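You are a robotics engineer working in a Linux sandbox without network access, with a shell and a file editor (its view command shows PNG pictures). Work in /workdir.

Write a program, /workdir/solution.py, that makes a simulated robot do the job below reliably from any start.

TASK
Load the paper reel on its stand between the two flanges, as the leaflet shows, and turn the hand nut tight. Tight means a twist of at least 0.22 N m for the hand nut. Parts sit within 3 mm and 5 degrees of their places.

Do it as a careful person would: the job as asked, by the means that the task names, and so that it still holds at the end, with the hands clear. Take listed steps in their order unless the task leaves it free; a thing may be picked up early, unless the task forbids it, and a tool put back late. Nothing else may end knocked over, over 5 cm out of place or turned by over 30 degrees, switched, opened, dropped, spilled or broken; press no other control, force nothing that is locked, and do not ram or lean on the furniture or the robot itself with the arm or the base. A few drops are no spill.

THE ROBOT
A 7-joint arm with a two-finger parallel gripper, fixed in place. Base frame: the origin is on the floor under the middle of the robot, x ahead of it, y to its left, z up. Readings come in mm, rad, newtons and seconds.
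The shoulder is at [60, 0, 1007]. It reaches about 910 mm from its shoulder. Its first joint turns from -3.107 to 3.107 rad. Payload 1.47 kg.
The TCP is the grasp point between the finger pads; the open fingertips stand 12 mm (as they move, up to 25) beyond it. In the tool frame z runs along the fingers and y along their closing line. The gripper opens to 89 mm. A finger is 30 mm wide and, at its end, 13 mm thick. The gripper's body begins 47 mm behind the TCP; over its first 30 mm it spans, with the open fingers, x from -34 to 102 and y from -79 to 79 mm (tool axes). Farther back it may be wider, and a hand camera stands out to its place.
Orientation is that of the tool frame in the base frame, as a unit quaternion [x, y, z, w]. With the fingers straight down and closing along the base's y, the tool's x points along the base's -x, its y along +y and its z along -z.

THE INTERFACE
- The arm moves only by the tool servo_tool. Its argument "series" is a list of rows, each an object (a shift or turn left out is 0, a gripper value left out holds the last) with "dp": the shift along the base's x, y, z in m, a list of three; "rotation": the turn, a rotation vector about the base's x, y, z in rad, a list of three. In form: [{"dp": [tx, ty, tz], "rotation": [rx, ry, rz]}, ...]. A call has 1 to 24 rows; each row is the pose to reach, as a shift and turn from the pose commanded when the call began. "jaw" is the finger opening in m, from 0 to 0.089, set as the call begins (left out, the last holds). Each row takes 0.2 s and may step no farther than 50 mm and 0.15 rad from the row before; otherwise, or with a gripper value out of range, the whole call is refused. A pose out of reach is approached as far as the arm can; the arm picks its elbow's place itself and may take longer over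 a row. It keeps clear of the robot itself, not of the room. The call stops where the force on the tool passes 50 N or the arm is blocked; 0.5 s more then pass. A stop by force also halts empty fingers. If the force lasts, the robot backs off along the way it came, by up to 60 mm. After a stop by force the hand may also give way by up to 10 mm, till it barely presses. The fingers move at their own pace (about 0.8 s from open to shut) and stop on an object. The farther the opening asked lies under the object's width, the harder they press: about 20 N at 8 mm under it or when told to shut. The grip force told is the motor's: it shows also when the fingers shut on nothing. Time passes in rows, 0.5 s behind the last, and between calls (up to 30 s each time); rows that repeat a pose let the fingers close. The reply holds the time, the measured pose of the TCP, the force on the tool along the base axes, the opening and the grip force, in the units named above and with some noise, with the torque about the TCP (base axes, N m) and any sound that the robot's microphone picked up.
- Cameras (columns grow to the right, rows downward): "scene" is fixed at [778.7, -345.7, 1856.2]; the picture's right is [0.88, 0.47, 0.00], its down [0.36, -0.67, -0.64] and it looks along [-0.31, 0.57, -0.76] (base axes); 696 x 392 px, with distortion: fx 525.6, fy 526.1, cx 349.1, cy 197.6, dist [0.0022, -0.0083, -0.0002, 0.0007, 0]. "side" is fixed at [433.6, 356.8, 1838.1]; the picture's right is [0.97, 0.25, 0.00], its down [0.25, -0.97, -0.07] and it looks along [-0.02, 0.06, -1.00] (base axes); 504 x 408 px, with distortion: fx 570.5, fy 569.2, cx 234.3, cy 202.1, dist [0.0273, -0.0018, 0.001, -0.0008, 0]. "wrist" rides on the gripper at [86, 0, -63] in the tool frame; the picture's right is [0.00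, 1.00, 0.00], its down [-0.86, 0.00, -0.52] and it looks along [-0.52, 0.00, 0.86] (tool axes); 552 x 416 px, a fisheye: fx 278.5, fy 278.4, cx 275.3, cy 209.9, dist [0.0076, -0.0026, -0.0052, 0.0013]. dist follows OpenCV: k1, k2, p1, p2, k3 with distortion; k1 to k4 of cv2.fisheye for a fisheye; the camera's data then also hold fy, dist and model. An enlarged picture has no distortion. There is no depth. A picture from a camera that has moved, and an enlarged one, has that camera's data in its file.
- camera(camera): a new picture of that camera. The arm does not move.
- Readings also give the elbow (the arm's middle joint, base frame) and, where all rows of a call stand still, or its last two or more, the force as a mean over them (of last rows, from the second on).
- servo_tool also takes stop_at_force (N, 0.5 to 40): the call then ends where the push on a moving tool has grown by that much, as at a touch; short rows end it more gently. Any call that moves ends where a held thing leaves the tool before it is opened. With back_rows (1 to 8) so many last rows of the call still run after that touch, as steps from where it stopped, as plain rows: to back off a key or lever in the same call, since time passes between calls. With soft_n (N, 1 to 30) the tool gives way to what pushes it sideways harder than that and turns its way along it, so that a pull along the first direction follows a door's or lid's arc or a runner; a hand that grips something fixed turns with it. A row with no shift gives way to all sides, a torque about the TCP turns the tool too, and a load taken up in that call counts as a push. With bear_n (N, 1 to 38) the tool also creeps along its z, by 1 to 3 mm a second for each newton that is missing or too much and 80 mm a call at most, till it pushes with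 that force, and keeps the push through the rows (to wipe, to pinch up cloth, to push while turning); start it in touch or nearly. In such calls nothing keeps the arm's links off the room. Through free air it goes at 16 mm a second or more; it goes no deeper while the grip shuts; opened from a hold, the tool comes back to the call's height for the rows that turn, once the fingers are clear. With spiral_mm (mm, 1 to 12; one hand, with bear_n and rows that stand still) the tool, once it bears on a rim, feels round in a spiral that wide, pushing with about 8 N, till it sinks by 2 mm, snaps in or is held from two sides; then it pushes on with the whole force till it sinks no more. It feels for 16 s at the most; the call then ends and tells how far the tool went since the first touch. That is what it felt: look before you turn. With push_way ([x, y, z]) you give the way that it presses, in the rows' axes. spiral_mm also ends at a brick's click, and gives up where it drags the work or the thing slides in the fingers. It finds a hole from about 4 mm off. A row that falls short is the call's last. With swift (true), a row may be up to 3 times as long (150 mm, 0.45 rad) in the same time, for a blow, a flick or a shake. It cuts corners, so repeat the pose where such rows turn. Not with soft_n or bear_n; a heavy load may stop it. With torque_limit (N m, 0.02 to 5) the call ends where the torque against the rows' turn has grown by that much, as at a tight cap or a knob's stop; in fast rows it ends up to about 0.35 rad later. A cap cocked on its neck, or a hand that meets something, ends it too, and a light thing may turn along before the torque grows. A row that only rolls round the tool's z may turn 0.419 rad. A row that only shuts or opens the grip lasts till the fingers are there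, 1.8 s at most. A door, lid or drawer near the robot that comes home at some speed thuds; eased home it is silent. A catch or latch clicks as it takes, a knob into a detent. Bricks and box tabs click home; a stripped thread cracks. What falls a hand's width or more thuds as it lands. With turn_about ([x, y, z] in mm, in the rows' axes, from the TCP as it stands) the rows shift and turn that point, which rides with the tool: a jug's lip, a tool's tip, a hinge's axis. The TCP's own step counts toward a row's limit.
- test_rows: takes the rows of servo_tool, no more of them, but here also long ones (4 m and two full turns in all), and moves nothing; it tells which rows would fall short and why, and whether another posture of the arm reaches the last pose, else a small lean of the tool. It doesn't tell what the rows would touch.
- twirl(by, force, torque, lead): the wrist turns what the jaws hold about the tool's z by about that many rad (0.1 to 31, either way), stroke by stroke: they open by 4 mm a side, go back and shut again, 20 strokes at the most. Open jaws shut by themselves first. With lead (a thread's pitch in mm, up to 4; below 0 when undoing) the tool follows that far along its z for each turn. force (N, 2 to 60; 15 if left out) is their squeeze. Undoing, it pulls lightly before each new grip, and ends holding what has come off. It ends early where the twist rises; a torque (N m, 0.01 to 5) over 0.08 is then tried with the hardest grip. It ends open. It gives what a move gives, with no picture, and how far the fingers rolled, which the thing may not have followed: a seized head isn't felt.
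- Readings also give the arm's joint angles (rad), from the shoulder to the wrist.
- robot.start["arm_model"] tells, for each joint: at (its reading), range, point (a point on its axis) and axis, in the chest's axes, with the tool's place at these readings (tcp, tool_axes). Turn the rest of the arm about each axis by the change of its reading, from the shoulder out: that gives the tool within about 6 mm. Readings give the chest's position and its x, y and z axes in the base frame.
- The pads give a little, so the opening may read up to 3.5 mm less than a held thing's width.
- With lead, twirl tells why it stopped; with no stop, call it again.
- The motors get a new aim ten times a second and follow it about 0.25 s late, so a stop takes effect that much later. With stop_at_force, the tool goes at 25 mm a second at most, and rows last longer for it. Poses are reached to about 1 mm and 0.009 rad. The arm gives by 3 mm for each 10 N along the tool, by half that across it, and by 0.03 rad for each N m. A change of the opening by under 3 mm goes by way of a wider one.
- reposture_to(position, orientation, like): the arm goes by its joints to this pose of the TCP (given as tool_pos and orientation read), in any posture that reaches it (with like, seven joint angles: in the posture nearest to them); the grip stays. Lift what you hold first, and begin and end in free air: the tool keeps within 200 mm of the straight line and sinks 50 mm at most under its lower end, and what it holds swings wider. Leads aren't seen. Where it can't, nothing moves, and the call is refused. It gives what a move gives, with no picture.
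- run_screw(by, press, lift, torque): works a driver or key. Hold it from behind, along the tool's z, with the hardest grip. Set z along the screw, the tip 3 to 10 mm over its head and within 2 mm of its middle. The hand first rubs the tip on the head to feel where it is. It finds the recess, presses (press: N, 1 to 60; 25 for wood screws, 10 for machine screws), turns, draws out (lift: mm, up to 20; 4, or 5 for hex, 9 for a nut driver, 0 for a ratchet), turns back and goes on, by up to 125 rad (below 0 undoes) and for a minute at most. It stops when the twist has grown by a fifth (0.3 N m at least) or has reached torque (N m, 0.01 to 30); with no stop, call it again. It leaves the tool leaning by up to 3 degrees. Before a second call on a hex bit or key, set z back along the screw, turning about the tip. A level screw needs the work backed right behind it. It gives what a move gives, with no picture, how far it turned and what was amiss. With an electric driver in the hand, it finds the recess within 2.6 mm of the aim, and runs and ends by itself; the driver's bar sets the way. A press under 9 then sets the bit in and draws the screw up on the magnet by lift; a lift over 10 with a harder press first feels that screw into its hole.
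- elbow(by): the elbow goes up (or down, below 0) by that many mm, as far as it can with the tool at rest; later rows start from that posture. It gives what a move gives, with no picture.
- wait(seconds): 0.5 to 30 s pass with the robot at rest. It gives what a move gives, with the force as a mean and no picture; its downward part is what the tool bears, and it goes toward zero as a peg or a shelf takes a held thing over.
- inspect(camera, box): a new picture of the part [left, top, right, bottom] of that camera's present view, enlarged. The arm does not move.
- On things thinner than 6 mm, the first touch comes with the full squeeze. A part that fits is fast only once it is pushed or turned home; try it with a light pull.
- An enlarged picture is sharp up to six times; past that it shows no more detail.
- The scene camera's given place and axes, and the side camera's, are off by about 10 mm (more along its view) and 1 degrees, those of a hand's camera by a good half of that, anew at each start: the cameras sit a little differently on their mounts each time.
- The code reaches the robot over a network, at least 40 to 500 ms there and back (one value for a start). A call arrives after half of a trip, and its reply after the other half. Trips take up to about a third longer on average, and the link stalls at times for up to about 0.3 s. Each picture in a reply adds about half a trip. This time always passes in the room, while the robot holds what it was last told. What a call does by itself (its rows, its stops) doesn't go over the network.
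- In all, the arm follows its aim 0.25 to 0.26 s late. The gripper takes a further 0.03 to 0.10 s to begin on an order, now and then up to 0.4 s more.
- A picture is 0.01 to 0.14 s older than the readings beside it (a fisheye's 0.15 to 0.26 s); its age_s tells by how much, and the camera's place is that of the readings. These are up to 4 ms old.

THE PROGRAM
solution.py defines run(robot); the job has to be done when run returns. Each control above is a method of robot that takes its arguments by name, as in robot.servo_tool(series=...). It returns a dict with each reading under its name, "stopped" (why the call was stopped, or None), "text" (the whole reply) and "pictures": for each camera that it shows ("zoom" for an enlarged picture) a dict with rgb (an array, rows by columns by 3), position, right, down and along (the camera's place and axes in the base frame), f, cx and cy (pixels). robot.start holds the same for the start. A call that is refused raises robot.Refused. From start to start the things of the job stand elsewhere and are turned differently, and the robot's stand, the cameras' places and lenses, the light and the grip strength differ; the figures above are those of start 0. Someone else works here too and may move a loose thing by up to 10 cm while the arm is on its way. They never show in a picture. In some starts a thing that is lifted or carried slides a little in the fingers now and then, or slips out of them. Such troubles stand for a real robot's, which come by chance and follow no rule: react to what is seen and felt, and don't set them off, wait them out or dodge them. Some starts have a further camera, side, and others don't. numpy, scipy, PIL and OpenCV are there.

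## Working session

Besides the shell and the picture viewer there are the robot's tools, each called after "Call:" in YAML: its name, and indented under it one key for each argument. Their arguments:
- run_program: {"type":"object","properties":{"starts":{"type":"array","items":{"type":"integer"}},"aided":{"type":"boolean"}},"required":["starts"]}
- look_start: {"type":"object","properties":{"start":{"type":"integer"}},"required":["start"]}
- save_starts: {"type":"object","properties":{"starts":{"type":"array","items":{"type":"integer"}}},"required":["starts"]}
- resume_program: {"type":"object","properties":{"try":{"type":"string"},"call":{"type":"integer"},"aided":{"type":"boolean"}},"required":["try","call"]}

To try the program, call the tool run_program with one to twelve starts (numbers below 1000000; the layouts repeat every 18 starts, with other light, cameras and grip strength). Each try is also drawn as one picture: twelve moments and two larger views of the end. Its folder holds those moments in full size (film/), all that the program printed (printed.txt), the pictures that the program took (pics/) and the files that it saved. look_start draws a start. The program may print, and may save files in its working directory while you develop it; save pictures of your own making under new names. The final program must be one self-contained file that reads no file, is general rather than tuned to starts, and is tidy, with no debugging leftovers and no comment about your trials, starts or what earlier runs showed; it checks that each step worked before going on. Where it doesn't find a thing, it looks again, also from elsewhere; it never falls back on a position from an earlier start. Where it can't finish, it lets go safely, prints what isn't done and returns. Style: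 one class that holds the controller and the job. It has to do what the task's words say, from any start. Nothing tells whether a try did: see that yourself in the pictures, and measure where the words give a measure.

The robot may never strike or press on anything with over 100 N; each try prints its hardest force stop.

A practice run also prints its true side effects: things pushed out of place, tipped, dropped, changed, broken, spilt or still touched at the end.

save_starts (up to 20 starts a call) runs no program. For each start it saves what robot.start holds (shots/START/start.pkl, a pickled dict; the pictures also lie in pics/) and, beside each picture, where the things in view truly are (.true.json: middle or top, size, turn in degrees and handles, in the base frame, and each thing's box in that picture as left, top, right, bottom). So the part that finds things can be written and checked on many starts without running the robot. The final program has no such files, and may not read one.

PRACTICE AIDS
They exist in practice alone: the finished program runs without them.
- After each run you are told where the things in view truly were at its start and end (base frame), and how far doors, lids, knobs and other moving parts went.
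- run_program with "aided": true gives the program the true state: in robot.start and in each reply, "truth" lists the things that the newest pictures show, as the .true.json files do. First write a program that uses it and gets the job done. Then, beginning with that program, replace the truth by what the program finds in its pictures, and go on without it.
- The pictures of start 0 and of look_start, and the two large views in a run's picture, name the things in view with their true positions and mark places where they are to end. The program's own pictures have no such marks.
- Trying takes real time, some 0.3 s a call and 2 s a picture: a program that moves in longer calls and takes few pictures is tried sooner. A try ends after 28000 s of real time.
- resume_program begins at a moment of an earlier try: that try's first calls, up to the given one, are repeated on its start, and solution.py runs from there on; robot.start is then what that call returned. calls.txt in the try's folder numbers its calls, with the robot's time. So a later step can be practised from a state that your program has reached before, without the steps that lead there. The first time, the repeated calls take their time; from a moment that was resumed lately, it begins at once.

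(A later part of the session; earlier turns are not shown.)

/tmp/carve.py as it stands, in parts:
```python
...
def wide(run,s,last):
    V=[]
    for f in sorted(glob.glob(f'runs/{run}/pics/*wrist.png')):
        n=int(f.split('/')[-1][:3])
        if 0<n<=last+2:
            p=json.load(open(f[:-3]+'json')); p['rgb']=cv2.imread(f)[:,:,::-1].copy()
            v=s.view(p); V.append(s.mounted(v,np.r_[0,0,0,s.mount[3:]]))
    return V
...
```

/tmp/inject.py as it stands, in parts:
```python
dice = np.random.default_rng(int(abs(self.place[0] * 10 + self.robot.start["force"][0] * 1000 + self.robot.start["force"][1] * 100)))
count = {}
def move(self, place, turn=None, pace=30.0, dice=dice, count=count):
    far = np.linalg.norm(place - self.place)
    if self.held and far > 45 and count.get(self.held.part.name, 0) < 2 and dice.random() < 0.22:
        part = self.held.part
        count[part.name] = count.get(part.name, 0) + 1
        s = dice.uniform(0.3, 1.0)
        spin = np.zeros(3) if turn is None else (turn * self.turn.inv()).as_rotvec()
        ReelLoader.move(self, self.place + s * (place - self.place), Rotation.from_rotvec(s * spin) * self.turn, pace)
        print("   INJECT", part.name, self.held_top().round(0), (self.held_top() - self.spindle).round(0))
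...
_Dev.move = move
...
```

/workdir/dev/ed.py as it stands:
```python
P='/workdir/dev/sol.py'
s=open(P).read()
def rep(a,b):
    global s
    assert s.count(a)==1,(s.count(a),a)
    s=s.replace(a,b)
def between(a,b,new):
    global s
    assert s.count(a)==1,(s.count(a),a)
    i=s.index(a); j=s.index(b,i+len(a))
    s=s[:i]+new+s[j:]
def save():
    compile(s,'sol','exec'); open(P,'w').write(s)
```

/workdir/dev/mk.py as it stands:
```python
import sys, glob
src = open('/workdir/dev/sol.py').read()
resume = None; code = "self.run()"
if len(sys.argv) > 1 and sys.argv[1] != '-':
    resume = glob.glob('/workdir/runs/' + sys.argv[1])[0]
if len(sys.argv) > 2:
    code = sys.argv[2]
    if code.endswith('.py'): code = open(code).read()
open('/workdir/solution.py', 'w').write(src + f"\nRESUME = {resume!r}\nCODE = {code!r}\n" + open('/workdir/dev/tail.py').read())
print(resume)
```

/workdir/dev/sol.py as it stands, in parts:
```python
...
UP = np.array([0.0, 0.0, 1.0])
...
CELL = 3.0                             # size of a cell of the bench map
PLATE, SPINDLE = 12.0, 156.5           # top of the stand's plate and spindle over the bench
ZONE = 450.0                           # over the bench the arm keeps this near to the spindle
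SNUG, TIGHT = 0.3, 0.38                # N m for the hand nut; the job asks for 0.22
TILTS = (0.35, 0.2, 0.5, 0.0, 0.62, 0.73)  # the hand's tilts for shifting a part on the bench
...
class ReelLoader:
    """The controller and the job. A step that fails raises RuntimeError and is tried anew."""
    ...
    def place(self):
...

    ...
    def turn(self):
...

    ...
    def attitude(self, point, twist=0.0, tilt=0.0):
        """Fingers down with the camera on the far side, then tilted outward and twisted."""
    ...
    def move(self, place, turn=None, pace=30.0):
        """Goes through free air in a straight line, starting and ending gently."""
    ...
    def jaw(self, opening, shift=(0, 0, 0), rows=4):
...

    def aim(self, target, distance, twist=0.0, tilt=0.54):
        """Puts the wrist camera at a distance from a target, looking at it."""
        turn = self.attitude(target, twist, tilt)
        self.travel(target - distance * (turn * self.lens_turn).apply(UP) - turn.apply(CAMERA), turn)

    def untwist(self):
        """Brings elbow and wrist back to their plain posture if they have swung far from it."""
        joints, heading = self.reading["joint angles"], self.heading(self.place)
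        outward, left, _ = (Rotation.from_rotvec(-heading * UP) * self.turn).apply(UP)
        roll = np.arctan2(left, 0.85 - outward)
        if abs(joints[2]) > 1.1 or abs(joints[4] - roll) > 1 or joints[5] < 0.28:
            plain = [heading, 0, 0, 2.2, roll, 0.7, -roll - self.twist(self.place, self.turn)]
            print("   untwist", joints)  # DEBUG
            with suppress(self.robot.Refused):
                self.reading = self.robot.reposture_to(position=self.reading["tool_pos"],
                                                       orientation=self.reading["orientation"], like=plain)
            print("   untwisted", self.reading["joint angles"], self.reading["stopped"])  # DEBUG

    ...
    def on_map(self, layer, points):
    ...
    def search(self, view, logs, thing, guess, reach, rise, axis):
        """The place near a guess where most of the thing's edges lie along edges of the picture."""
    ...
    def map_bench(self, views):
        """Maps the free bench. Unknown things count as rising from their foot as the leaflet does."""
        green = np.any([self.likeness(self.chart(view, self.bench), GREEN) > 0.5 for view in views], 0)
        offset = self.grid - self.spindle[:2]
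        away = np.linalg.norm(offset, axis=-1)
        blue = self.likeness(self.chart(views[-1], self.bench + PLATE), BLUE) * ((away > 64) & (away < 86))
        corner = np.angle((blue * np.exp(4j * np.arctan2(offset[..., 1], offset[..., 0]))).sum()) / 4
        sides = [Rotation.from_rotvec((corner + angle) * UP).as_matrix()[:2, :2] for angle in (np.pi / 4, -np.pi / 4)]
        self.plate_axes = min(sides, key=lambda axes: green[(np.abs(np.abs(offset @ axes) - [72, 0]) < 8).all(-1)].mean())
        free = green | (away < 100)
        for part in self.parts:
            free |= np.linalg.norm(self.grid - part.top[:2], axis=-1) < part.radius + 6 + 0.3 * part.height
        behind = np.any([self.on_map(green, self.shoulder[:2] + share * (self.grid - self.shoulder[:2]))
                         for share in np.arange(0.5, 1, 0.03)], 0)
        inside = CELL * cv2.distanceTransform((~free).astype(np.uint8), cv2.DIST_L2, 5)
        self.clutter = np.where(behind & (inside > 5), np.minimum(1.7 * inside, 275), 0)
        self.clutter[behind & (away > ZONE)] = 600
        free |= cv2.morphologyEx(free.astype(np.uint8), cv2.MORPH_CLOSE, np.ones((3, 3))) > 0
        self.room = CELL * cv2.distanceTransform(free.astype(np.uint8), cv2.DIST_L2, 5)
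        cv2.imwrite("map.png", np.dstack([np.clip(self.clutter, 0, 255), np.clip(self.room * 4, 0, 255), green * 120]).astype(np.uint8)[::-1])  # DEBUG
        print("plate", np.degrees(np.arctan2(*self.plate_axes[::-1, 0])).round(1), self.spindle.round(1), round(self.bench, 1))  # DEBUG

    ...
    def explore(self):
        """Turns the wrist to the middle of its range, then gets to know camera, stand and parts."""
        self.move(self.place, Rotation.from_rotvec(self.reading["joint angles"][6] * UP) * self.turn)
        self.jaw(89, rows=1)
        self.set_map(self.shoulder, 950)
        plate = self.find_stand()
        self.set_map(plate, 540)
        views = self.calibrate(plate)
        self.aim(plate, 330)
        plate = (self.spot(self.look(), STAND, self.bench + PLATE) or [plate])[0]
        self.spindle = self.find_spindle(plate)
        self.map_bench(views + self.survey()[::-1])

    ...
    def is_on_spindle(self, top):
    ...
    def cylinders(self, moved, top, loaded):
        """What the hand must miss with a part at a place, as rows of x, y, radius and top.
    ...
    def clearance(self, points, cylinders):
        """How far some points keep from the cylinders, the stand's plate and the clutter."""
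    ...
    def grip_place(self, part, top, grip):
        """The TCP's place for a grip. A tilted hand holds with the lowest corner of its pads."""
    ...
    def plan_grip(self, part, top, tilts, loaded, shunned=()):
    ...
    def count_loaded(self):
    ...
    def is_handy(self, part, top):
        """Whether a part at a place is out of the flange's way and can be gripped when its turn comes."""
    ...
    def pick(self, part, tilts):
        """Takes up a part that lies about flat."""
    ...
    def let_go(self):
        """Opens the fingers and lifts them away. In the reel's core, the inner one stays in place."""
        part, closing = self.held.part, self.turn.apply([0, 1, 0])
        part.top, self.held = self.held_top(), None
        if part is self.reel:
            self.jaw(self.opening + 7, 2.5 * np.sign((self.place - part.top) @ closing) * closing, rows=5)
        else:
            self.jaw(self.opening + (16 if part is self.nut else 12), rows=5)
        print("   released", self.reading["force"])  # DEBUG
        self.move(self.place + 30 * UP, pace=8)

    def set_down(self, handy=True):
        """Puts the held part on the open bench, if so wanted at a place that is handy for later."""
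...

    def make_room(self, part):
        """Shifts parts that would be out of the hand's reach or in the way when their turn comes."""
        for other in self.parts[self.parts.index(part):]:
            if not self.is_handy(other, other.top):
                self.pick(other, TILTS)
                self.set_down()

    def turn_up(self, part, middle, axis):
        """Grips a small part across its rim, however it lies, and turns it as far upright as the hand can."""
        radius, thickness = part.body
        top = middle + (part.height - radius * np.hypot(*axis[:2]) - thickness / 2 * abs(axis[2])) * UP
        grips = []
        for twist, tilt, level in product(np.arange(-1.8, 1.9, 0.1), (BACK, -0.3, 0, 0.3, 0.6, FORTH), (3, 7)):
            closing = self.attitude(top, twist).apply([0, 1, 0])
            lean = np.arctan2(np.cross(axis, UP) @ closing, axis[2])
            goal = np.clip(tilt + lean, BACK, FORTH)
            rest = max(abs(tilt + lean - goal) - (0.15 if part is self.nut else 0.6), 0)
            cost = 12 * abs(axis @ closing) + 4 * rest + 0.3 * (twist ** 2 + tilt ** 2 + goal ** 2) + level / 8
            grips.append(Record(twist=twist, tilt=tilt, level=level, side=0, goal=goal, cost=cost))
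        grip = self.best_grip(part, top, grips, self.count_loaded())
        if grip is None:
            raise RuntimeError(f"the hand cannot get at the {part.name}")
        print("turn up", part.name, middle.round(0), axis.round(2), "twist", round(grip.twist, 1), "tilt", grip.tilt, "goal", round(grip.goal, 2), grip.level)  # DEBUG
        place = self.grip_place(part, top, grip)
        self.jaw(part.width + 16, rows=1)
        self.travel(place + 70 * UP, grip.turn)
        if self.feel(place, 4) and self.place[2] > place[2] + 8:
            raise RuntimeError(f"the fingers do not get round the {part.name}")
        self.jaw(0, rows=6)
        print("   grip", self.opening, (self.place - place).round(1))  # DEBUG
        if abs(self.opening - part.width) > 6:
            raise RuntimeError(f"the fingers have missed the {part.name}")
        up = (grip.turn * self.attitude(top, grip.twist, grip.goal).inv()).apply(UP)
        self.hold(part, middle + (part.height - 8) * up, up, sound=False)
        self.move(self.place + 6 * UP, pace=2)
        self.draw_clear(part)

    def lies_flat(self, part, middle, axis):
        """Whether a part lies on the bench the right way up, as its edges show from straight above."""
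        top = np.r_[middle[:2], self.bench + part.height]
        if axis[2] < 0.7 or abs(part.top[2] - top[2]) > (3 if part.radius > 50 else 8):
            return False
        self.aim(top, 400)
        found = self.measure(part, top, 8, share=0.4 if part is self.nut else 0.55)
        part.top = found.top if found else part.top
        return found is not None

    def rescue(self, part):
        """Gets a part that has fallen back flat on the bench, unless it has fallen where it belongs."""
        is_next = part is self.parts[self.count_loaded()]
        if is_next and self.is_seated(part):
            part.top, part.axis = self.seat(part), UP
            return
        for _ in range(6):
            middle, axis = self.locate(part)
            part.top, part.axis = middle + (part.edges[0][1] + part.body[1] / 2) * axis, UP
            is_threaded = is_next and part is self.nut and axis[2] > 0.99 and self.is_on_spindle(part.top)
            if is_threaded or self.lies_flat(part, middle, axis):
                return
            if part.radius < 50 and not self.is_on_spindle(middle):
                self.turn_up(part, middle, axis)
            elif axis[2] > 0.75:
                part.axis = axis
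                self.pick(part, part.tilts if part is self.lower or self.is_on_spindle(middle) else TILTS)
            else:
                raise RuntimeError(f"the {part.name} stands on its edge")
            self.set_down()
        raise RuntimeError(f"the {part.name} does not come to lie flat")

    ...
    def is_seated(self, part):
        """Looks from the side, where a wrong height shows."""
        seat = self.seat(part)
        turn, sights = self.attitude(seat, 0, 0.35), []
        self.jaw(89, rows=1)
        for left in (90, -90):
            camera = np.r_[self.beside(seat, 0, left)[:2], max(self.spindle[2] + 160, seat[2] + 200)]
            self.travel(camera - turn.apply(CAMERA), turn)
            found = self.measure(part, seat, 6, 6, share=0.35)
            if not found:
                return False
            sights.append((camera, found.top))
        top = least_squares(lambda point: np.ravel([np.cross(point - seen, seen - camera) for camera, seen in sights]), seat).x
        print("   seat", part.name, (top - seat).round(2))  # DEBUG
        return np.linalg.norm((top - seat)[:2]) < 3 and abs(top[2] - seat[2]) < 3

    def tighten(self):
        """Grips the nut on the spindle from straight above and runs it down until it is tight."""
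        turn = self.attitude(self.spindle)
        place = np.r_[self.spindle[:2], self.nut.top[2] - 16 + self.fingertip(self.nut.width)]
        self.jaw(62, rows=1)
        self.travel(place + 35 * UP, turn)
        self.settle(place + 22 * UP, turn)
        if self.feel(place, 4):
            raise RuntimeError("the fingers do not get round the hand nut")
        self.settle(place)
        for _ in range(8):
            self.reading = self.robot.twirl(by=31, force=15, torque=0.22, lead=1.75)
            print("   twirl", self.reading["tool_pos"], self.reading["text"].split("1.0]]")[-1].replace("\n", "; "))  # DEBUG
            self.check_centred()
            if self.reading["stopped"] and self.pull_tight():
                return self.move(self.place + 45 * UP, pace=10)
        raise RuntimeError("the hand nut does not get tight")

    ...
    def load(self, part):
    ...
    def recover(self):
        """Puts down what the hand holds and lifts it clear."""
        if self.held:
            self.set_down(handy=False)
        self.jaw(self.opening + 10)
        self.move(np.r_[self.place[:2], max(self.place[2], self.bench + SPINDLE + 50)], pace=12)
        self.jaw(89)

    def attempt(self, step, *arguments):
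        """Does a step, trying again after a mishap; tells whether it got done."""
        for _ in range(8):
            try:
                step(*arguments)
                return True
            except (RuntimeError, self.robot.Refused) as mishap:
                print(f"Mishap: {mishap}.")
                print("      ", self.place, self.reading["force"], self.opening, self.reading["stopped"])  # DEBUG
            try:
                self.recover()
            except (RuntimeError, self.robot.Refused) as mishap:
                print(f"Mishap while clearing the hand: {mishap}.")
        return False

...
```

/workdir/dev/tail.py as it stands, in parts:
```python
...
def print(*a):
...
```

```bash
cd /workdir/runs; python3 - <<'EOF'
import glob,re,numpy as np
def vec(s): return np.array([float(x) for x in re.search(r'\[([^\]]*)\]',s).group(1).replace(',',' ').split()])
out=[]
for f in sorted(glob.glob('02[1279]_*/log.txt')+glob.glob('030_*/log.txt')):
    L=open(f).read().split('\n'); sp=None
    for i,l in enumerate(L):
        if l.startswith('plate'): sp=vec(l)
        if l.startswith('pick ') or l.startswith('turn up'): pk=vec(l)
        if 'slipped out' in l and l.startswith('Mishap:') and not ('330' in f and 'upper' in l):
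            p=vec(L[i+1])
            nxt=[x for x in L[i:i+14] if 'match' in x]
            m=''
            if nxt:
                v=vec(nxt[0]); ax=vec(nxt[0].split(']',1)[1]); m=f'roll {np.hypot(*(v-p)[:2]):.0f} az {ax[2]:.1f}'
            out.append(f"{f[:3]}/{f[9:12]} {l[12:-28]:13s} moved {np.hypot(*(p-pk)[:2]):4.0f} to_sp {np.hypot(*(p-sp)[:2]):4.0f} z {p[2]-740:4.0f} {m}")
print('\n'.join(out))
EOF
```

```text
021/204 brake collar  moved    1 to_sp  162 z   62 
021/204 reel          moved   41 to_sp  252 z   98 
021/204 hand nut      moved    5 to_sp  193 z   64 
021/205 lower flange  moved  179 to_sp   67 z  220 
021/205 lower flange  moved    5 to_sp  129 z   78 
021/205 reel          moved   43 to_sp  211 z   98 
021/209 bush          moved    1 to_sp   87 z  190 
021/209 brake collar  moved    5 to_sp  212 z  207 
021/210 bush          moved    7 to_sp  174 z  203 
021/210 bush          moved    6 to_sp  268 z  206 
021/212 lower flange  moved    5 to_sp  163 z   77 
021/212 lower flange  moved    6 to_sp  175 z  220 
022/225 reel          moved   43 to_sp  208 z  239 
022/228 lower flange  moved    6 to_sp  199 z  228 
022/233 lower flange  moved    6 to_sp  166 z  224 
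027/307 brake collar  moved    4 to_sp  121 z  202 roll 5 az 1.0
027/307 brake collar  moved   52 to_sp  173 z   98 roll 9 az 1.0
027/307 bush          moved  154 to_sp   76 z  207 roll 106 az 1.0
027/307 lower flange  moved    4 to_sp  216 z  215 roll 8 az 1.0
027/307 brake collar  moved    2 to_sp  181 z  201 roll 15 az 1.0
027/309 bush          moved  411 to_sp    7 z  209 roll 98 az 1.0
027/310 reel          moved   43 to_sp  186 z  114 roll 47 az 1.0
027/310 hand nut      moved    3 to_sp  315 z   60 roll 7 az 1.0
027/311 bush          moved    7 to_sp  157 z  210 roll 8 az 1.0
027/311 bush          moved    8 to_sp  158 z   60 roll 11 az 1.0
027/311 bush          moved    8 to_sp  161 z  202 roll 7 az 1.0
027/311 hand nut      moved    3 to_sp  262 z   62 roll 5 az 1.0
027/314 lower flange  moved    6 to_sp  181 z  227 roll 8 az 1.0
027/314 lower flange  moved    5 to_sp  182 z  226 roll 2 az 1.0
027/314 lower flange  moved  153 to_sp   32 z  227 roll 102 az 1.0
027/315 bush          moved  113 to_sp    6 z  208 roll 58 az 1.0
029/227 bush          moved    7 to_sp  177 z  208 roll 71 az 1.0
029/227 upper flange  moved    6 to_sp  236 z  225 roll 34 az 1.0
029/228 lower flange  moved  191 to_sp   13 z  226 roll 158 az 1.0
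029/228 lower flange  moved  205 to_sp    8 z  217 
029/228 brake collar  moved    1 to_sp  161 z   58 roll 1 az 1.0
029/228 hand nut      moved  167 to_sp  185 z  208 roll 233 az -1.0
029/228 hand nut      moved   13 to_sp  164 z  224 roll 11 az -1.0
029/314 bush          moved  129 to_sp  246 z  208 roll 78 az 1.0
029/314 lower flange  moved  251 to_sp    8 z  137 
029/314 brake collar  moved    3 to_sp  137 z   59 roll 5 az 0.8
030/324 lower flange  moved  123 to_sp  130 z  227 roll 9 az 1.0
030/324 brake collar  moved    4 to_sp  173 z  193 roll 3 az 1.0
030/326 lower flange  moved    7 to_sp  175 z  221 roll 11 az 1.0
030/326 lower flange  moved    5 to_sp  174 z   76 roll 7 az 1.0
030/326 lower flange  moved    5 to_sp  172 z  220 roll 46 az 1.0
030/326 lower flange  moved  163 to_sp    5 z  197 
030/326 brake collar  moved    2 to_sp  164 z  144 roll 4 az 1.0
030/327 bush          moved    7 to_sp  360 z  208 roll 6 az 1.0
030/327 reel          moved   42 to_sp  241 z   91 roll 41 az 1.0
030/328 upper flange  moved    3 to_sp  198 z  234 roll 18 az 1.0
030/328 brake collar  moved   92 to_sp  247 z  204 roll 64 az 1.0
030/328 hand nut      moved    2 to_sp  320 z  208 roll 234 az -1.0
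030/330 brake collar  moved    3 to_sp  147 z  206 roll 17 az -0.0
030/330 brake collar  moved    2 to_sp  132 z  205 roll 205 az 1.0
030/331 bush          moved    7 to_sp  121 z  205 roll 74 az 1.0
030/331 reel          moved   42 to_sp  148 z   91 roll 41 az 1.0
030/331 reel          moved   43 to_sp  175 z   90 roll 38 az 1.0
```

```bash
cd /workdir/runs; awk '$1>=342 && $1<=347' 030_start331/trace.txt | cut -c1-200; grep -n "^34[4-6]" 030_start331/calls.txt | cut -c1-600;  grep -B3 -A2 "did not get there" 030_start330/log.txt | cut -c1-160 | head -8; grep -h untwist 029_*/log.txt 030_*/log.txt | cut -c1-100 | paste - - | sed -e 's/untwist[ed]*//g' | head -40
```

```text
342 servo_tool t=503.6 p=[353.5, 432.3, 860.3] F=[-1.6, 0.2, -3.1] w=44.7 g=27.3 q=[1.068, 0.152, -0.093, 2.321, 0.143, 0.333, -0.215]   stop_at_force=6
343 servo_tool t=505.2 p=[356.0, 430.4, 860.3] F=[1.4, -1.3, 1.2] w=51.3 g=0.0 q=[1.065, 0.15, -0.096, 2.325, 0.14, 0.326, -0.22]   jaw=0.0517
344 servo_tool t=506.8 p=[356.5, 430.5, 888.0] F=[-0.7, 0.1, -0.2] w=51.7 g=0.1 q=[1.068, 0.091, -0.105, 2.306, 0.098, 0.405, -0.185]   
345 servo_tool t=508.1 p=[361.4, 425.0, 884.2] F=[6.0, -6.2, -3.0] w=87.7 g=0.1 q=[1.065, 0.096, -0.113, 2.309, 0.091, 0.401, -0.18]   jaw=0.089
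346 servo_tool t=509.5 p=[356.2, 429.5, 954.5] F=[-0.4, 0.1, 0.6] w=88.4 g=0.0 q=[1.059, -0.024, -0.099, 2.227, 0.047, 0.597, -0.14]   
347 servo_tool t=511.0 p=[356.2, 429.5, 954.2] F=[-0.8, -0.6, -0.6] w=88.4 g=0.1 q=[1.059, -0.024, -0.099, 2.227, 0.047, 0.597, -0.14]   jaw=0.089
344:344 506.8 s servo_tool
345:345 508.1 s servo_tool
346:346 509.5 s servo_tool
   thread reel 1.3 [-0.4, -1.4, -3.3] 44.1 [-4.5  1.7 14.5]
   released [-1.2, -0.2, 1.0]
  [268] is_seated_reel t=403.7 q=[0.426, 0.152, 0.799, 2.285, -0.143, 0.407, -0.028]
Mishap: the arm did not get there (out of reach).
       [232.9 500.7 951.7] [0.2, -0.3, -0.5] 88.7 None
  [270] recover_ t=406.5 q=[0.374, 0.003, 0.853, 2.208, 0.077, 0.585, -0.18]
--
Mishap: the upper flange slipped out of the fingers.
    [1.236, -0.916, -1.166, 2.653, -0.077, 0.702, -1.265]	    [0.061, -0.349, -0.065, 2.578, 0.927, 1.063, -2.021] None
    [-0.674, -0.335, 1.127, 2.161, 0.234, 1.026, 0.651]	    [0.258, -0.136, 0.286, 2.168, -0.087, 1.005, 0.899] None
    [-1.094, -0.522, 1.126, 2.524, -0.476, 0.689, 1.663]	    [-0.12, -0.208, 0.225, 2.471, -0.949, 0.962, 2.002] None
    [1.08, -0.757, -1.141, 2.63, 0.159, 0.656, -1.447]	    [-0.019, -0.297, -0.11, 2.557, 0.955, 1.012, -2.03] None
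    [-2.576, 0.342, 2.819, 2.487, -0.302, 0.654, 0.445]	    [0.178, -0.325, 0.052, 2.492, -0.089, 0.635, 0.283] None
    [1.168, -0.513, -0.855, 2.69, 0.375, 0.265, -1.094]	    [0.084, -0.33, 0.213, 2.604, 1.152, 0.581, -1.641] None
    [-0.763, -0.853, 1.335, 2.602, 0.822, 0.351, 0.211]	    [0.49, -0.272, -0.026, 2.56, -1.094, 0.517, 1.599] None
    [1.408, -0.731, -1.213, 2.679, -0.48, 0.269, -0.48]	    [0.051, -0.319, 0.239, 2.594, 1.155, 0.585, -1.648] None
    [1.22, -0.218, -0.171, 2.56, -0.113, 0.26, 0.084]	    [0.663, -0.234, 0.422, 2.555, 0.288, 0.272, -0.216] None
    [0.408, -0.634, 1.002, 2.737, 0.026, 0.236, 0.817]	    [1.223, -0.361, 0.112, 2.649, -1.033, 0.485, 1.58] None
    [1.391, -0.257, -0.456, 2.571, -0.33, 0.272, 0.241]	    [1.391, -0.257, -0.456, 2.571, -0.33, 0.271, 0.241] None
    [1.381, -0.274, -0.443, 2.583, -0.342, 0.278, 0.251]	    [0.599, -0.269, 0.401, 2.585, 0.288, 0.274, -0.216] None
    [-0.005, -0.356, 1.372, 2.412, -0.483, 0.264, 1.182]	    [1.185, -0.051, 0.225, 2.34, -1.075, 0.496, 1.585] None
    [2.159, 1.918, -2.461, 2.194, 1.689, 2.244, -0.695]	    [1.171, -0.3, 0.026, 2.32, -0.099, 0.784, 0.29] None
    [1.627, -0.745, -1.19, 2.567, 0.141, 0.665, -1.419]	    [0.572, -0.258, -0.215, 2.498, 0.922, 0.993, -1.988] None
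    [0.473, -0.195, 0.705, 2.484, 0.358, 0.279, -0.262]	    [1.415, -0.157, -0.276, 2.492, -0.152, 0.262, 0.117] None
    [-0.049, -0.351, 0.051, 2.683, 0.056, 0.267, -0.044]	    [-0.398, -0.375, 0.443, 2.667, 0.449, 0.297, -0.332] None
    [-2.567, 0.354, 2.812, 2.485, -0.314, 0.672, 0.461]	    [0.185, -0.339, 0.047, 2.496, -0.112, 0.644, 0.312] None
    [1.199, -0.513, -0.887, 2.684, 0.37, 0.25, -1.096]	    [0.079, -0.318, 0.216, 2.595, 1.166, 0.578, -1.653] None
    [1.361, 0.007, -0.239, 2.321, 0.007, 0.271, -0.01]	    [1.361, 0.007, -0.239, 2.321, 0.005, 0.271, -0.009] None
    [1.36, -0.007, -0.237, 2.339, -0.005, 0.269, 0.0]	    [1.36, -0.007, -0.237, 2.337, -0.005, 0.269, 0.0] None
    [-0.248, -0.241, 1.504, 2.164, 0.307, 0.66, -0.038]	    [0.869, -0.016, 0.435, 2.176, -0.087, 0.63, 0.244] None
    [1.4, -0.625, -1.251, 2.498, 0.29, 0.637, -1.51]	    [0.326, -0.169, -0.265, 2.431, 0.96, 0.955, -1.984] None
    [0.379, -0.126, 0.492, 2.452, 0.204, 0.265, -0.162]	    [0.379, -0.126, 0.494, 2.45, 0.204, 0.265, -0.162] None
    [0.374, -0.119, 0.504, 2.445, 0.183, 0.264, -0.14]	    [0.775, -0.103, 0.093, 2.447, 0.042, 0.258, -0.033] None
    [1.573, -0.93, -1.286, 2.581, -0.19, 0.648, -1.173]	    [0.319, -0.246, -0.11, 2.508, 0.963, 1.0, -2.025] None
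    [1.892, -0.75, -1.222, 2.503, -0.695, 0.607, -0.199]	    [0.522, -0.264, 0.133, 2.508, 0.651, 0.588, -1.18] None
    [1.958, -0.604, -1.222, 2.51, 0.328, 0.646, -1.543]	    [0.937, -0.183, -0.283, 2.449, 0.956, 0.949, -1.993] None
    [0.586, -0.122, 0.283, 2.466, 0.087, 0.248, -0.059]	    [0.897, -0.117, -0.037, 2.466, -0.033, 0.246, 0.03] None
    [0.902, -0.106, -0.042, 2.45, -0.007, 0.257, 0.003]	    [0.902, -0.106, -0.042, 2.45, -0.007, 0.257, 0.003] None
    [1.655, -0.846, -1.4, 2.452, -0.122, 0.599, -1.199]	    [0.333, -0.106, -0.185, 2.377, 0.997, 0.963, -1.997] None
    [1.157, -0.113, -0.304, 2.45, -0.094, 0.257, 0.066]	    [0.855, -0.108, 0.003, 2.452, 0.012, 0.255, -0.014] None
    [-0.206, -0.389, 1.567, 2.351, -0.347, 0.234, 1.068]	    [0.998, 0.023, 0.41, 2.269, -1.098, 0.49, 1.59] None
    [1.089, -0.106, -0.234, 2.445, -0.079, 0.264, 0.061]	    [0.935, -0.105, -0.077, 2.445, -0.028, 0.262, 0.024] None
    [0.935, -0.103, -0.075, 2.445, -0.031, 0.264, 0.028]	    [0.935, -0.103, -0.077, 2.445, -0.03, 0.264, 0.028] None
    [1.29, -0.92, -1.107, 2.716, -0.038, 0.73, -1.325]	    [0.188, -0.41, -0.054, 2.644, 0.906, 1.082, -2.051] None
    [-0.52, -0.501, 1.112, 2.232, 0.405, 1.061, 0.515]	    [0.442, -0.202, 0.278, 2.248, -0.068, 0.995, 0.885] None
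    [0.956, -0.389, 0.15, 2.716, 0.159, 0.272, -0.119]	    [0.689, -0.417, 0.452, 2.697, 0.48, 0.309, -0.353] None
    [0.37, -0.386, 1.147, 2.519, -0.489, 0.251, 1.19]	    [1.518, -0.141, 0.024, 2.447, -1.105, 0.489, 1.62] None
    [2.274, -0.562, -0.979, 2.698, 0.147, 0.225, -0.927]	    [1.182, -0.314, 0.136, 2.601, 1.131, 0.541, -1.625] None
```

```bash
cd /workdir; cat > /tmp/g.py <<'EOF'
import sys,glob; sys.path.insert(0,'/workdir/dev')
from off import *
from sol import *
def state(f):
    s=ReelLoader.__new__(ReelLoader); s.__dict__.update(pickle.load(open(f,'rb'))); return s
s=state(sorted(glob.glob('runs/030_start325/state_*pick_brake*'))[-1])
p=s.collar; print(p.top, s.reel.top)
hand=s.hand(p.width+14); cyl=s.cylinders(p,p.top,0)
for tilt in (-0.35,0,0.35):
    row=[]
    for tw in np.arange(-1.8,1.9,0.4):
        g=Record(tilt=tilt,twist=tw,side=0,level=1.5,turn=s.attitude(p.top,tw,tilt))
        pl=s.grip_place(p,p.top,g); pts=pl+g.turn.apply(hand)
        cl=s.on_map(s.clutter,pts); over=pts[:,2]-s.bench
        row.append(f"{s.clearance(pts,cyl):4.0f}/{np.where(cl>0,(over-cl)/2,99).min():4.0f}")
    print(tilt,' '.join(row))
c=((p.top[:2]-s.grid[0,0])/3).astype(int)
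print(s.clutter[c[1]-12:c[1]+22:3,c[0]-12:c[0]+22:3].round(0)[::-1])
EOF
python3 /tmp/g.py
```

```text
[523.17 540.59 756.08] [436.05 578.66 800.08]
-0.35   -1/  99   12/  99    8/  91   -7/  18  -15/  13  -14/  11  -15/  33  -14/  99   -5/  99   -5/  99
0    3/  99   12/  99   12/  99   -5/  99  -13/  99  -11/  99  -13/  99  -11/  99    6/  99   12/  99
0.35   -6/  99    2/  99   -1/  99  -14/  99  -16/  99  -14/  99  -14/  99  -12/  99    1/  99   13/  99
[[0. 0. 0. 0. 0. 0. 0. 0. 0. 0. 0. 0.]
 [0. 0. 0. 0. 0. 0. 0. 0. 0. 0. 0. 0.]
 [0. 0. 0. 0. 0. 0. 0. 0. 0. 0. 0. 0.]
 [0. 0. 0. 0. 0. 0. 0. 0. 0. 0. 0. 0.]
 [0. 0. 0. 0. 0. 0. 0. 0. 0. 0. 0. 0.]
 [0. 0. 0. 0. 0. 0. 0. 0. 0. 0. 0. 0.]
 [0. 0. 0. 0. 0. 0. 0. 0. 0. 0. 0. 0.]
 [0. 0. 0. 0. 0. 0. 0. 0. 0. 0. 0. 0.]
 [0. 0. 0. 0. 0. 0. 0. 0. 0. 0. 0. 0.]
 [0. 0. 0. 0. 0. 0. 0. 0. 0. 0. 0. 0.]
 [0. 0. 0. 0. 0. 0. 0. 0. 0. 0. 0. 0.]
 [0. 0. 0. 0. 0. 0. 0. 0. 0. 0. 0. 0.]]
```

```bash
cd /workdir; cat > /tmp/e.py <<'EOF'
import sys; sys.path.insert(0,'/workdir/dev')
from ed import *
rep('abs(joints[4] - roll) > 1 or joints[5] < 0.28:','abs(joints[4] - roll) > 0.5 or joints[5] < 0.1:')
rep('''    def aim(self, target''','''    def rise(self):
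        """Lifts the empty hand clear of the spindle and opens it wide."""
        self.move(self.place + 30 * UP, pace=8)
        self.move(np.r_[self.place[:2], max(self.place[2], self.bench + SPINDLE + 52)])
        self.jaw(89)

    def aim(self, target''')
rep('''        self.move(self.place + 30 * UP, pace=8)

    def set_down''','''        self.rise()

    def set_down''')
rep('''        self.jaw(89, rows=1)
        for left in''','''        for left in''')
rep('''                return self.move(self.place + 45 * UP, pace=10)''','''                return self.rise()''')
between('''        if self.held:
            self.set_down(handy=False)''','''    def attempt(''','''        if self.held:
            self.set_down(handy=False)
        elif self.place[2] < self.bench + SPINDLE + 45:
            self.jaw(self.opening + 10)
            self.rise()
        else:
            self.jaw(89)

''')
between('    def make_room(self, part):','    def turn_up(','''    def make_room(self, part):
        """Shifts parts that would be out of reach or in the way when their turn comes, or what hems them in."""
        waiting = self.parts[self.parts.index(part):]
        for awkward in waiting:
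            if self.is_handy(awkward, awkward.top):
                continue
            for other in (awkward, *waiting):
                gap = np.linalg.norm((other.top - awkward.top)[:2]) - other.radius - awkward.radius
                if gap < 25 and self.plan_grip(other, other.top, other.tilts + TILTS, self.count_loaded()):
                    self.pick(other, other.tilts + TILTS)
                    self.set_down()
                    break

''')
rep('self.pick(part, part.tilts if part is self.lower or self.is_on_spindle(middle) else TILTS)','self.pick(part, part.tilts if self.is_on_spindle(middle) else part.tilts + TILTS)')
rep('''        self.clutter[behind & (away > ZONE)] = 600
''','''        tall = behind & (((inside > 5) & (away > ZONE)) | (away > 530))
        self.clutter[CELL * cv2.distanceTransform((~tall).astype(np.uint8), cv2.DIST_L2, 5) < 25] = 600
''')
rep('''# over the bench the arm keeps this near to the spindle''','''# unknown things farther than this from the spindle count as tall''')
rep('''        self.aim(top, 400)
''','''        self.aim(self.spindle + (top - self.spindle) * min(1, 330 / np.linalg.norm(top - self.spindle)), 400)
''')
save()
EOF
python3 /tmp/e.py; grep -n "def lies_flat" -A10 dev/sol.py
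```

```text
952:    def lies_flat(self, part, middle, axis):
953-        """Whether a part lies on the bench the right way up, as its edges show from straight above."""
954-        top = np.r_[middle[:2], self.bench + part.height]
955-        if axis[2] < 0.7 or abs(part.top[2] - top[2]) > (3 if part.radius > 50 else 8):
956-            return False
957-        self.aim(self.spindle + (top - self.spindle) * min(1, 330 / np.linalg.norm(top - self.spindle)), 400)
958-        found = self.measure(part, top, 8, share=0.4 if part is self.nut else 0.55)
959-        part.top = found.top if found else part.top
960-        return found is not None
961-
962-    def rescue(self, part):
```

```bash
cd /workdir; cat > /tmp/e.py <<'EOF'
import sys; sys.path.insert(0,'/workdir/dev')
from ed import *
rep('''        self.aim(self.spindle + (top - self.spindle) * min(1, 330 / np.linalg.norm(top - self.spindle)), 400)
''','''        away = (top - self.spindle) * [1, 1, 0]
        self.aim(top - away * (1 - 330 / max(330, np.linalg.norm(away))), 400)
''')
rep('as its edges show from straight above."""','as its edges show from above."""')
save()
EOF
python3 /tmp/e.py; python3 dev/mk.py - /tmp/inject.py
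cat > dev/sm.py <<'EOF'
import sys,glob,re
for d in sorted(glob.glob(f'/workdir/runs/{sys.argv[1]}_*')):
    ev=[]
    for l in open(d+'/log.txt'):
        l=l.strip()
        if l.startswith('INJECT'): ev.append('INJ '+l.split('[')[0][7:].split()[-1]+'@'+re.sub(r'[ .]+',' ',l.split('[')[2][:-1]).strip())
        elif 'slipped' in l and l.startswith('Mishap'): ev.append('SLIP '+l.split()[-6])
        elif l.startswith('Mishap') and 'dropped' not in l: ev.append('!'+l[8:50])
        elif l.startswith('turn up'): ev.append('TU'+re.sub(r' +',' ',l.split(']')[1]+']'))
        elif l.startswith('set down'): ev.append('sd')
    print(d[-3:], '; '.join(ev))
EOF
```

```text
None
```

Call:
run_program:
  starts: [325,329,332,333,334,335,336,337]

```text
start 325: the program ran to its end; ended at 794 s after 554 calls; force stops 0; side effects: none; picture: runs/031_start325/film.png
truly, at the start (base frame, mm): bronze bush middle [643.0, 368.0, 747.0], turned 53.0 degrees; hardboard flange middle [224.0, 514.0, 761.0], turned -42.0 degrees; paper reel middle [436.0, 579.0, 770.0], turned 47.0 degrees; hardboard flange middle [563.0, 237.0, 761.0], turned -60.0 degrees; brake collar middle [532.0, 476.0, 748.0], turned 36.0 degrees; hand nut middle [721.0, 395.0, 752.0], turned -55.0 degrees
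truly, at the end (base frame, mm): bronze bush middle [421.0, 420.0, 759.0], turned 70.0 degrees; hardboard flange middle [211.0, 455.0, 761.0], turned -62.0 degrees; paper reel middle [436.0, 579.0, 770.0], turned 47.0 degrees; hardboard flange middle [569.0, 237.0, 761.0], turned -67.0 degrees; brake collar middle [613.0, 567.0, 748.0], turned -41.0 degrees; hand nut middle [721.0, 395.0, 752.0], turned -55.0 degrees; new element middle [714.0, -28.0, 756.0], turned -45.0 degrees; burnt element middle [788.0, 11.0, 742.0], turned -43.0 degrees; leaflet middle [703.0, 646.0, 873.0], turned -46.0 degrees
Mishap: the bush is no longer where it was seen.
Mishap: the lower flange could not be gripped.
Mishap: the lower flange could not be gripped.
Mishap: the lower flange could not be gripped.
Mishap: the lower flange could not be gripped.
Mishap: the lower flange could not be gripped.
Mishap: the lower flange could not be gripped.
Mishap: the lower flange could not be gripped.
Not done: lower flange, reel, upper flange, brake collar, hand nut.

start 329: the program ran to its end; ended at 443 s after 314 calls; force stops 0; side effects: none; picture: runs/031_start329/film.png
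truly, at the start (base frame, mm): bronze bush middle [385.0, 582.0, 747.0], turned -113.0 degrees; hardboard flange middle [125.0, 580.0, 761.0], turned -43.0 degrees; paper reel middle [302.0, 710.0, 770.0], turned -65.0 degrees; hardboard flange middle [401.0, 325.0, 761.0], turned -50.0 degrees; brake collar middle [481.0, 456.0, 748.0], turned -84.0 degrees; hand nut middle [611.0, 448.0, 752.0], turned -44.0 degrees
truly, at the end (base frame, mm): bronze bush middle [482.0, 205.0, 747.0], turned -142.0 degrees; hardboard flange middle [125.0, 580.0, 761.0], turned -43.0 degrees; paper reel middle [302.0, 710.0, 770.0], turned -65.0 degrees; hardboard flange middle [401.0, 325.0, 761.0], turned -50.0 degrees; brake collar middle [481.0, 456.0, 748.0], turned -84.0 degrees; hand nut middle [611.0, 448.0, 752.0], turned -44.0 degrees; leaflet middle [649.0, 685.0, 873.0], turned -43.0 degrees
Mishap: the bush was not found.
Mishap: the bush was not found.
Mishap: the bush was not found.
Mishap: the bush was not found.
Mishap: the bush was not found.
Mishap: the bush was not found.
Not done: bush, lower flange, reel, upper flange, brake collar, hand nut.

start 332: the program ran to its end; ended at 1014 s after 544 calls; force stops 0; side effects: reel bush was dropped, not set down; picture: runs/031_start332/film.png
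truly, at the start (base frame, mm): bronze bush middle [683.0, 255.0, 747.0], turned -96.0 degrees; hardboard flange middle [194.0, 509.0, 761.0], turned 72.0 degrees; paper reel middle [330.0, 664.0, 770.0], turned -39.0 degrees; hardboard flange middle [360.0, 304.0, 761.0], turned -36.0 degrees; brake collar middle [478.0, 385.0, 748.0], turned 66.0 degrees; hand nut middle [530.0, 522.0, 752.0], turned 112.0 degrees; new element middle [643.0, -28.0, 756.0], turned -45.0 degrees
truly, at the end (base frame, mm): bronze bush middle [350.0, 421.0, 759.0], turned -110.0 degrees; hardboard flange middle [350.0, 420.0, 787.0], turned 48.0 degrees; paper reel middle [351.0, 420.0, 816.0], turned -53.0 degrees; hardboard flange middle [350.0, 421.0, 845.0], turned -50.0 degrees; brake collar middle [434.0, 348.0, 748.0], turned 77.0 degrees; hand nut middle [530.0, 522.0, 752.0], turned 112.0 degrees; leaflet middle [645.0, 639.0, 873.0], turned -48.0 degrees
Mishap: the hand cannot get at the bush.
Mishap: the brake collar is no longer where it was seen.
Mishap: the brake collar is no longer where it was seen.
Mishap: the brake collar is no longer where it was seen.
Mishap: the brake collar is no longer where it was seen.
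Mishap: the brake collar is no longer where it was seen.
Mishap: the brake collar is no longer where it was seen.
Mishap: the brake collar is no longer where it was seen.
Not done: brake collar, hand nut.

start 333: the program ran to its end; ended at 637 s after 330 calls; force stops 0; side effects: none; picture: runs/031_start333/film.png
truly, at the start (base frame, mm): bronze bush middle [412.0, 510.0, 747.0], turned 128.0 degrees; hardboard flange middle [138.0, 529.0, 761.0], turned -37.0 degrees; paper reel middle [298.0, 647.0, 770.0], turned 165.0 degrees; hardboard flange middle [467.0, 218.0, 761.0], turned -75.0 degrees; brake collar middle [555.0, 373.0, 748.0], turned 54.0 degrees; hand nut middle [592.0, 455.0, 752.0], turned -24.0 degrees
truly, at the end (base frame, mm): bronze bush middle [350.0, 421.0, 759.0], turned 154.0 degrees; hardboard flange middle [350.0, 421.0, 787.0], turned -54.0 degrees; paper reel middle [351.0, 421.0, 816.0], turned 148.0 degrees; hardboard flange middle [350.0, 421.0, 845.0], turned -49.0 degrees; brake collar middle [350.0, 421.0, 874.0], turned 72.0 degrees; hand nut middle [350.0, 421.0, 894.0], turned -31.0 degrees; leaflet middle [600.0, 676.0, 873.0], turned -45.0 degrees
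Mishap: the upper flange is no longer where it was seen.
The reel is loaded and the hand nut is tight.

start 334: the program ran to its end; ended at 487 s after 353 calls; force stops 0; side effects: none; picture: runs/031_start334/film.png
truly, at the start (base frame, mm): bronze bush middle [454.0, 520.0, 747.0], turned 69.0 degrees; hardboard flange middle [91.0, 611.0, 761.0], turned 104.0 degrees; paper reel middle [241.0, 757.0, 770.0], turned -43.0 degrees; hardboard flange middle [350.0, 354.0, 761.0], turned -74.0 degrees; brake collar middle [387.0, 569.0, 748.0], turned -154.0 degrees; hand nut middle [583.0, 315.0, 752.0], turned 159.0 degrees
truly, at the end (base frame, mm): bronze bush middle [279.0, 492.0, 759.0], turned 74.0 degrees; hardboard flange middle [277.0, 505.0, 903.0], turned 1.0 degrees; paper reel middle [241.0, 757.0, 770.0], turned -43.0 degrees; hardboard flange middle [350.0, 354.0, 761.0], turned -74.0 degrees; brake collar middle [387.0, 569.0, 748.0], turned -154.0 degrees; hand nut middle [583.0, 315.0, 752.0], turned 159.0 degrees; leaflet middle [514.0, 770.0, 873.0], turned -49.0 degrees
Mishap: the lower flange stands on its edge.
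Mishap: the lower flange stands on its edge.
Mishap: the lower flange stands on its edge.
Mishap: the lower flange stands on its edge.
Mishap: the lower flange stands on its edge.
Mishap: the lower flange stands on its edge.
Mishap: the lower flange stands on its edge.
Not done: lower flange, reel, upper flange, brake collar, hand nut.

start 335: the program ran to its end; ended at 1310 s after 919 calls; force stops 0; side effects: reel bush was dropped, not set down; picture: runs/031_start335/film.png
truly, at the start (base frame, mm): bronze bush middle [358.0, 456.0, 747.0], turned -105.0 degrees; hardboard flange middle [74.0, 554.0, 761.0], turned 147.0 degrees; paper reel middle [258.0, 628.0, 770.0], turned 49.0 degrees; hardboard flange middle [422.0, 237.0, 761.0], turned -59.0 degrees; brake collar middle [485.0, 379.0, 748.0], turned 124.0 degrees; hand nut middle [587.0, 382.0, 752.0], turned -96.0 degrees
truly, at the end (base frame, mm): bronze bush middle [279.0, 421.0, 759.0], turned -40.0 degrees; hardboard flange middle [68.0, 569.0, 761.0], turned -126.0 degrees; paper reel middle [258.0, 628.0, 770.0], turned 49.0 degrees; hardboard flange middle [422.0, 237.0, 761.0], turned -59.0 degrees; brake collar middle [485.0, 379.0, 748.0], turned 124.0 degrees; hand nut middle [587.0, 382.0, 752.0], turned -96.0 degrees
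Mishap: the lower flange could not be gripped.
Mishap: the lower flange could not be gripped.
Mishap: the arm did not get there (stopped in row 13: the arm was blocked (arm near the robot's body); the commanded pose is now the measured one).
Mishap: the lower flange could not be gripped.
Mishap: the lower flange could not be gripped.
Mishap: the lower flange could not be gripped.
Mishap: the lower flange could not be gripped.
Not done: lower flange, reel, upper flange, brake collar, hand nut.

start 336: the program ran to its end; ended at 664 s after 356 calls; force stops 0; side effects: none; picture: runs/031_start336/film.png
truly, at the start (base frame, mm): bronze bush middle [701.0, -77.0, 747.0], turned 175.0 degrees; hardboard flange middle [467.0, 188.0, 761.0], turned 9.0 degrees; paper reel middle [653.0, 172.0, 770.0], turned 99.0 degrees; hardboard flange middle [501.0, -176.0, 761.0], turned -112.0 degrees; brake collar middle [630.0, -18.0, 748.0], turned 62.0 degrees; hand nut middle [719.0, -304.0, 752.0], turned -58.0 degrees
truly, at the end (base frame, mm): bronze bush middle [545.0, 0.0, 759.0], turned -153.0 degrees; hardboard flange middle [387.0, 201.0, 761.0], turned 13.0 degrees; paper reel middle [653.0, 172.0, 770.0], turned 99.0 degrees; hardboard flange middle [501.0, -176.0, 761.0], turned -112.0 degrees; brake collar middle [696.0, -10.0, 748.0], turned 69.0 degrees; hand nut middle [719.0, -304.0, 752.0], turned -58.0 degrees; leaflet middle [896.0, 89.0, 873.0], turned -97.0 degrees
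Mishap: the lower flange could not be gripped.
Mishap: the lower flange could not be gripped.
Mishap: the lower flange could not be gripped.
Mishap: the lower flange could not be gripped.
Mishap: the lower flange could not be gripped.
Mishap: the lower flange could not be gripped.
Mishap: the lower flange could not be gripped.
Not done: lower flange, reel, upper flange, brake collar, hand nut.

start 337: the program ran to its end; ended at 265 s after 192 calls; force stops 0; side effects: none; picture: runs/031_start337/film.png
truly, at the start (base frame, mm): bronze bush middle [655.0, 337.0, 747.0], turned -137.0 degrees; hardboard flange middle [178.0, 582.0, 761.0], turned 138.0 degrees; paper reel middle [326.0, 718.0, 770.0], turned 21.0 degrees; hardboard flange middle [377.0, 428.0, 761.0], turned -28.0 degrees; brake collar middle [438.0, 579.0, 748.0], turned 155.0 degrees; hand nut middle [598.0, 443.0, 752.0], turned 113.0 degrees
truly, at the end (base frame, mm): bronze bush middle [650.0, 339.0, 758.0], turned 165.0 degrees; hardboard flange middle [178.0, 582.0, 761.0], turned 138.0 degrees; paper reel middle [326.0, 718.0, 770.0], turned 21.0 degrees; hardboard flange middle [377.0, 428.0, 761.0], turned -28.0 degrees; brake collar middle [438.0, 579.0, 748.0], turned 155.0 degrees; hand nut middle [598.0, 443.0, 752.0], turned 113.0 degrees; burnt element middle [682.0, 117.0, 742.0], turned -43.0 degrees; new element middle [608.0, 78.0, 756.0], turned -45.0 degrees
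Mishap: the arm did not get there (out of reach).
Mishap: the arm did not get there (out of reach).
Mishap: the arm did not get there (out of reach).
Mishap: the arm did not get there (out of reach).
Mishap: the arm did not get there (out of reach).
Mishap: the arm did not get there (out of reach).
Mishap: the arm did not get there (out of reach).
Not done: bush, lower flange, reel, upper flange, brake collar, hand nut.
```

```bash
cd /workdir; python3 dev/sm.py 031
```

```text
325 sd; INJ collar@138 87 -33; TU [ 0.96 -0.29 0.01]; sd; INJ collar@131 94 -31; !the bush is no longer where it was seen.; INJ flange@-197 93 43; sd; !the lower flange could not be gripped.; !the lower flange could not be gripped.; !the lower flange could not be gripped.; !the lower flange could not be gripped.; !the lower flange could not be gripped.; !the lower flange could not be gripped.; !the lower flange could not be gripped.
329 sd; INJ bush@83 127 -65; TU [ 0.65 -0.76 -0.01]; SLIP bush; TU [0.71 0.7 0.02]; sd; !the bush was not found.; !the bush was not found.; !the bush was not found.; !the bush was not found.; !the bush was not found.; !the bush was not found.
332 INJ bush@332 -167 -7; INJ bush@39 -13 35; !the hand cannot get at the bush.; TU [ 0.12 -0.16 0.98]; sd; INJ collar@127 -37 -21; !the brake collar is no longer where it was; !the brake collar is no longer where it was; !the brake collar is no longer where it was; !the brake collar is no longer where it was; !the brake collar is no longer where it was; !the brake collar is no longer where it was; !the brake collar is no longer where it was
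333 SLIP bush; !the upper flange is no longer where it was
334 INJ bush@175 28 -14; INJ flange@-5 4 63; !the lower flange stands on its edge.; !the lower flange stands on its edge.; !the lower flange stands on its edge.; !the lower flange stands on its edge.; !the lower flange stands on its edge.; !the lower flange stands on its edge.; !the lower flange stands on its edge.
335 sd; INJ bush@124 54 37; INJ bush@125 54 -24; TU [ 0.93 -0.38 0.01]; sd; INJ flange@-55 36 65; !the lower flange could not be gripped.; !the lower flange could not be gripped.; !the arm did not get there (stopped in row ; !the lower flange could not be gripped.; !the lower flange could not be gripped.; !the lower flange could not be gripped.; !the lower flange could not be gripped.
336 sd; INJ collar@148 -7 38; INJ flange@-77 188 62; !the lower flange could not be gripped.; !the lower flange could not be gripped.; !the lower flange could not be gripped.; !the lower flange could not be gripped.; !the lower flange could not be gripped.; !the lower flange could not be gripped.; !the lower flange could not be gripped.
337 INJ bush@342 -191 -36; TU [ 0.25 0.97 -0.03]; !the arm did not get there (out of reach).; !the arm did not get there (out of reach).; TU [-0.25 -0.97 0.03]; !the arm did not get there (out of reach).; !the arm did not get there (out of reach).; TU [-0.25 -0.97 0.03]; !the arm did not get there (out of reach).; !the arm did not get there (out of reach).; TU [-0.32 -0.95 -0.02]; !the arm did not get there (out of reach).
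```

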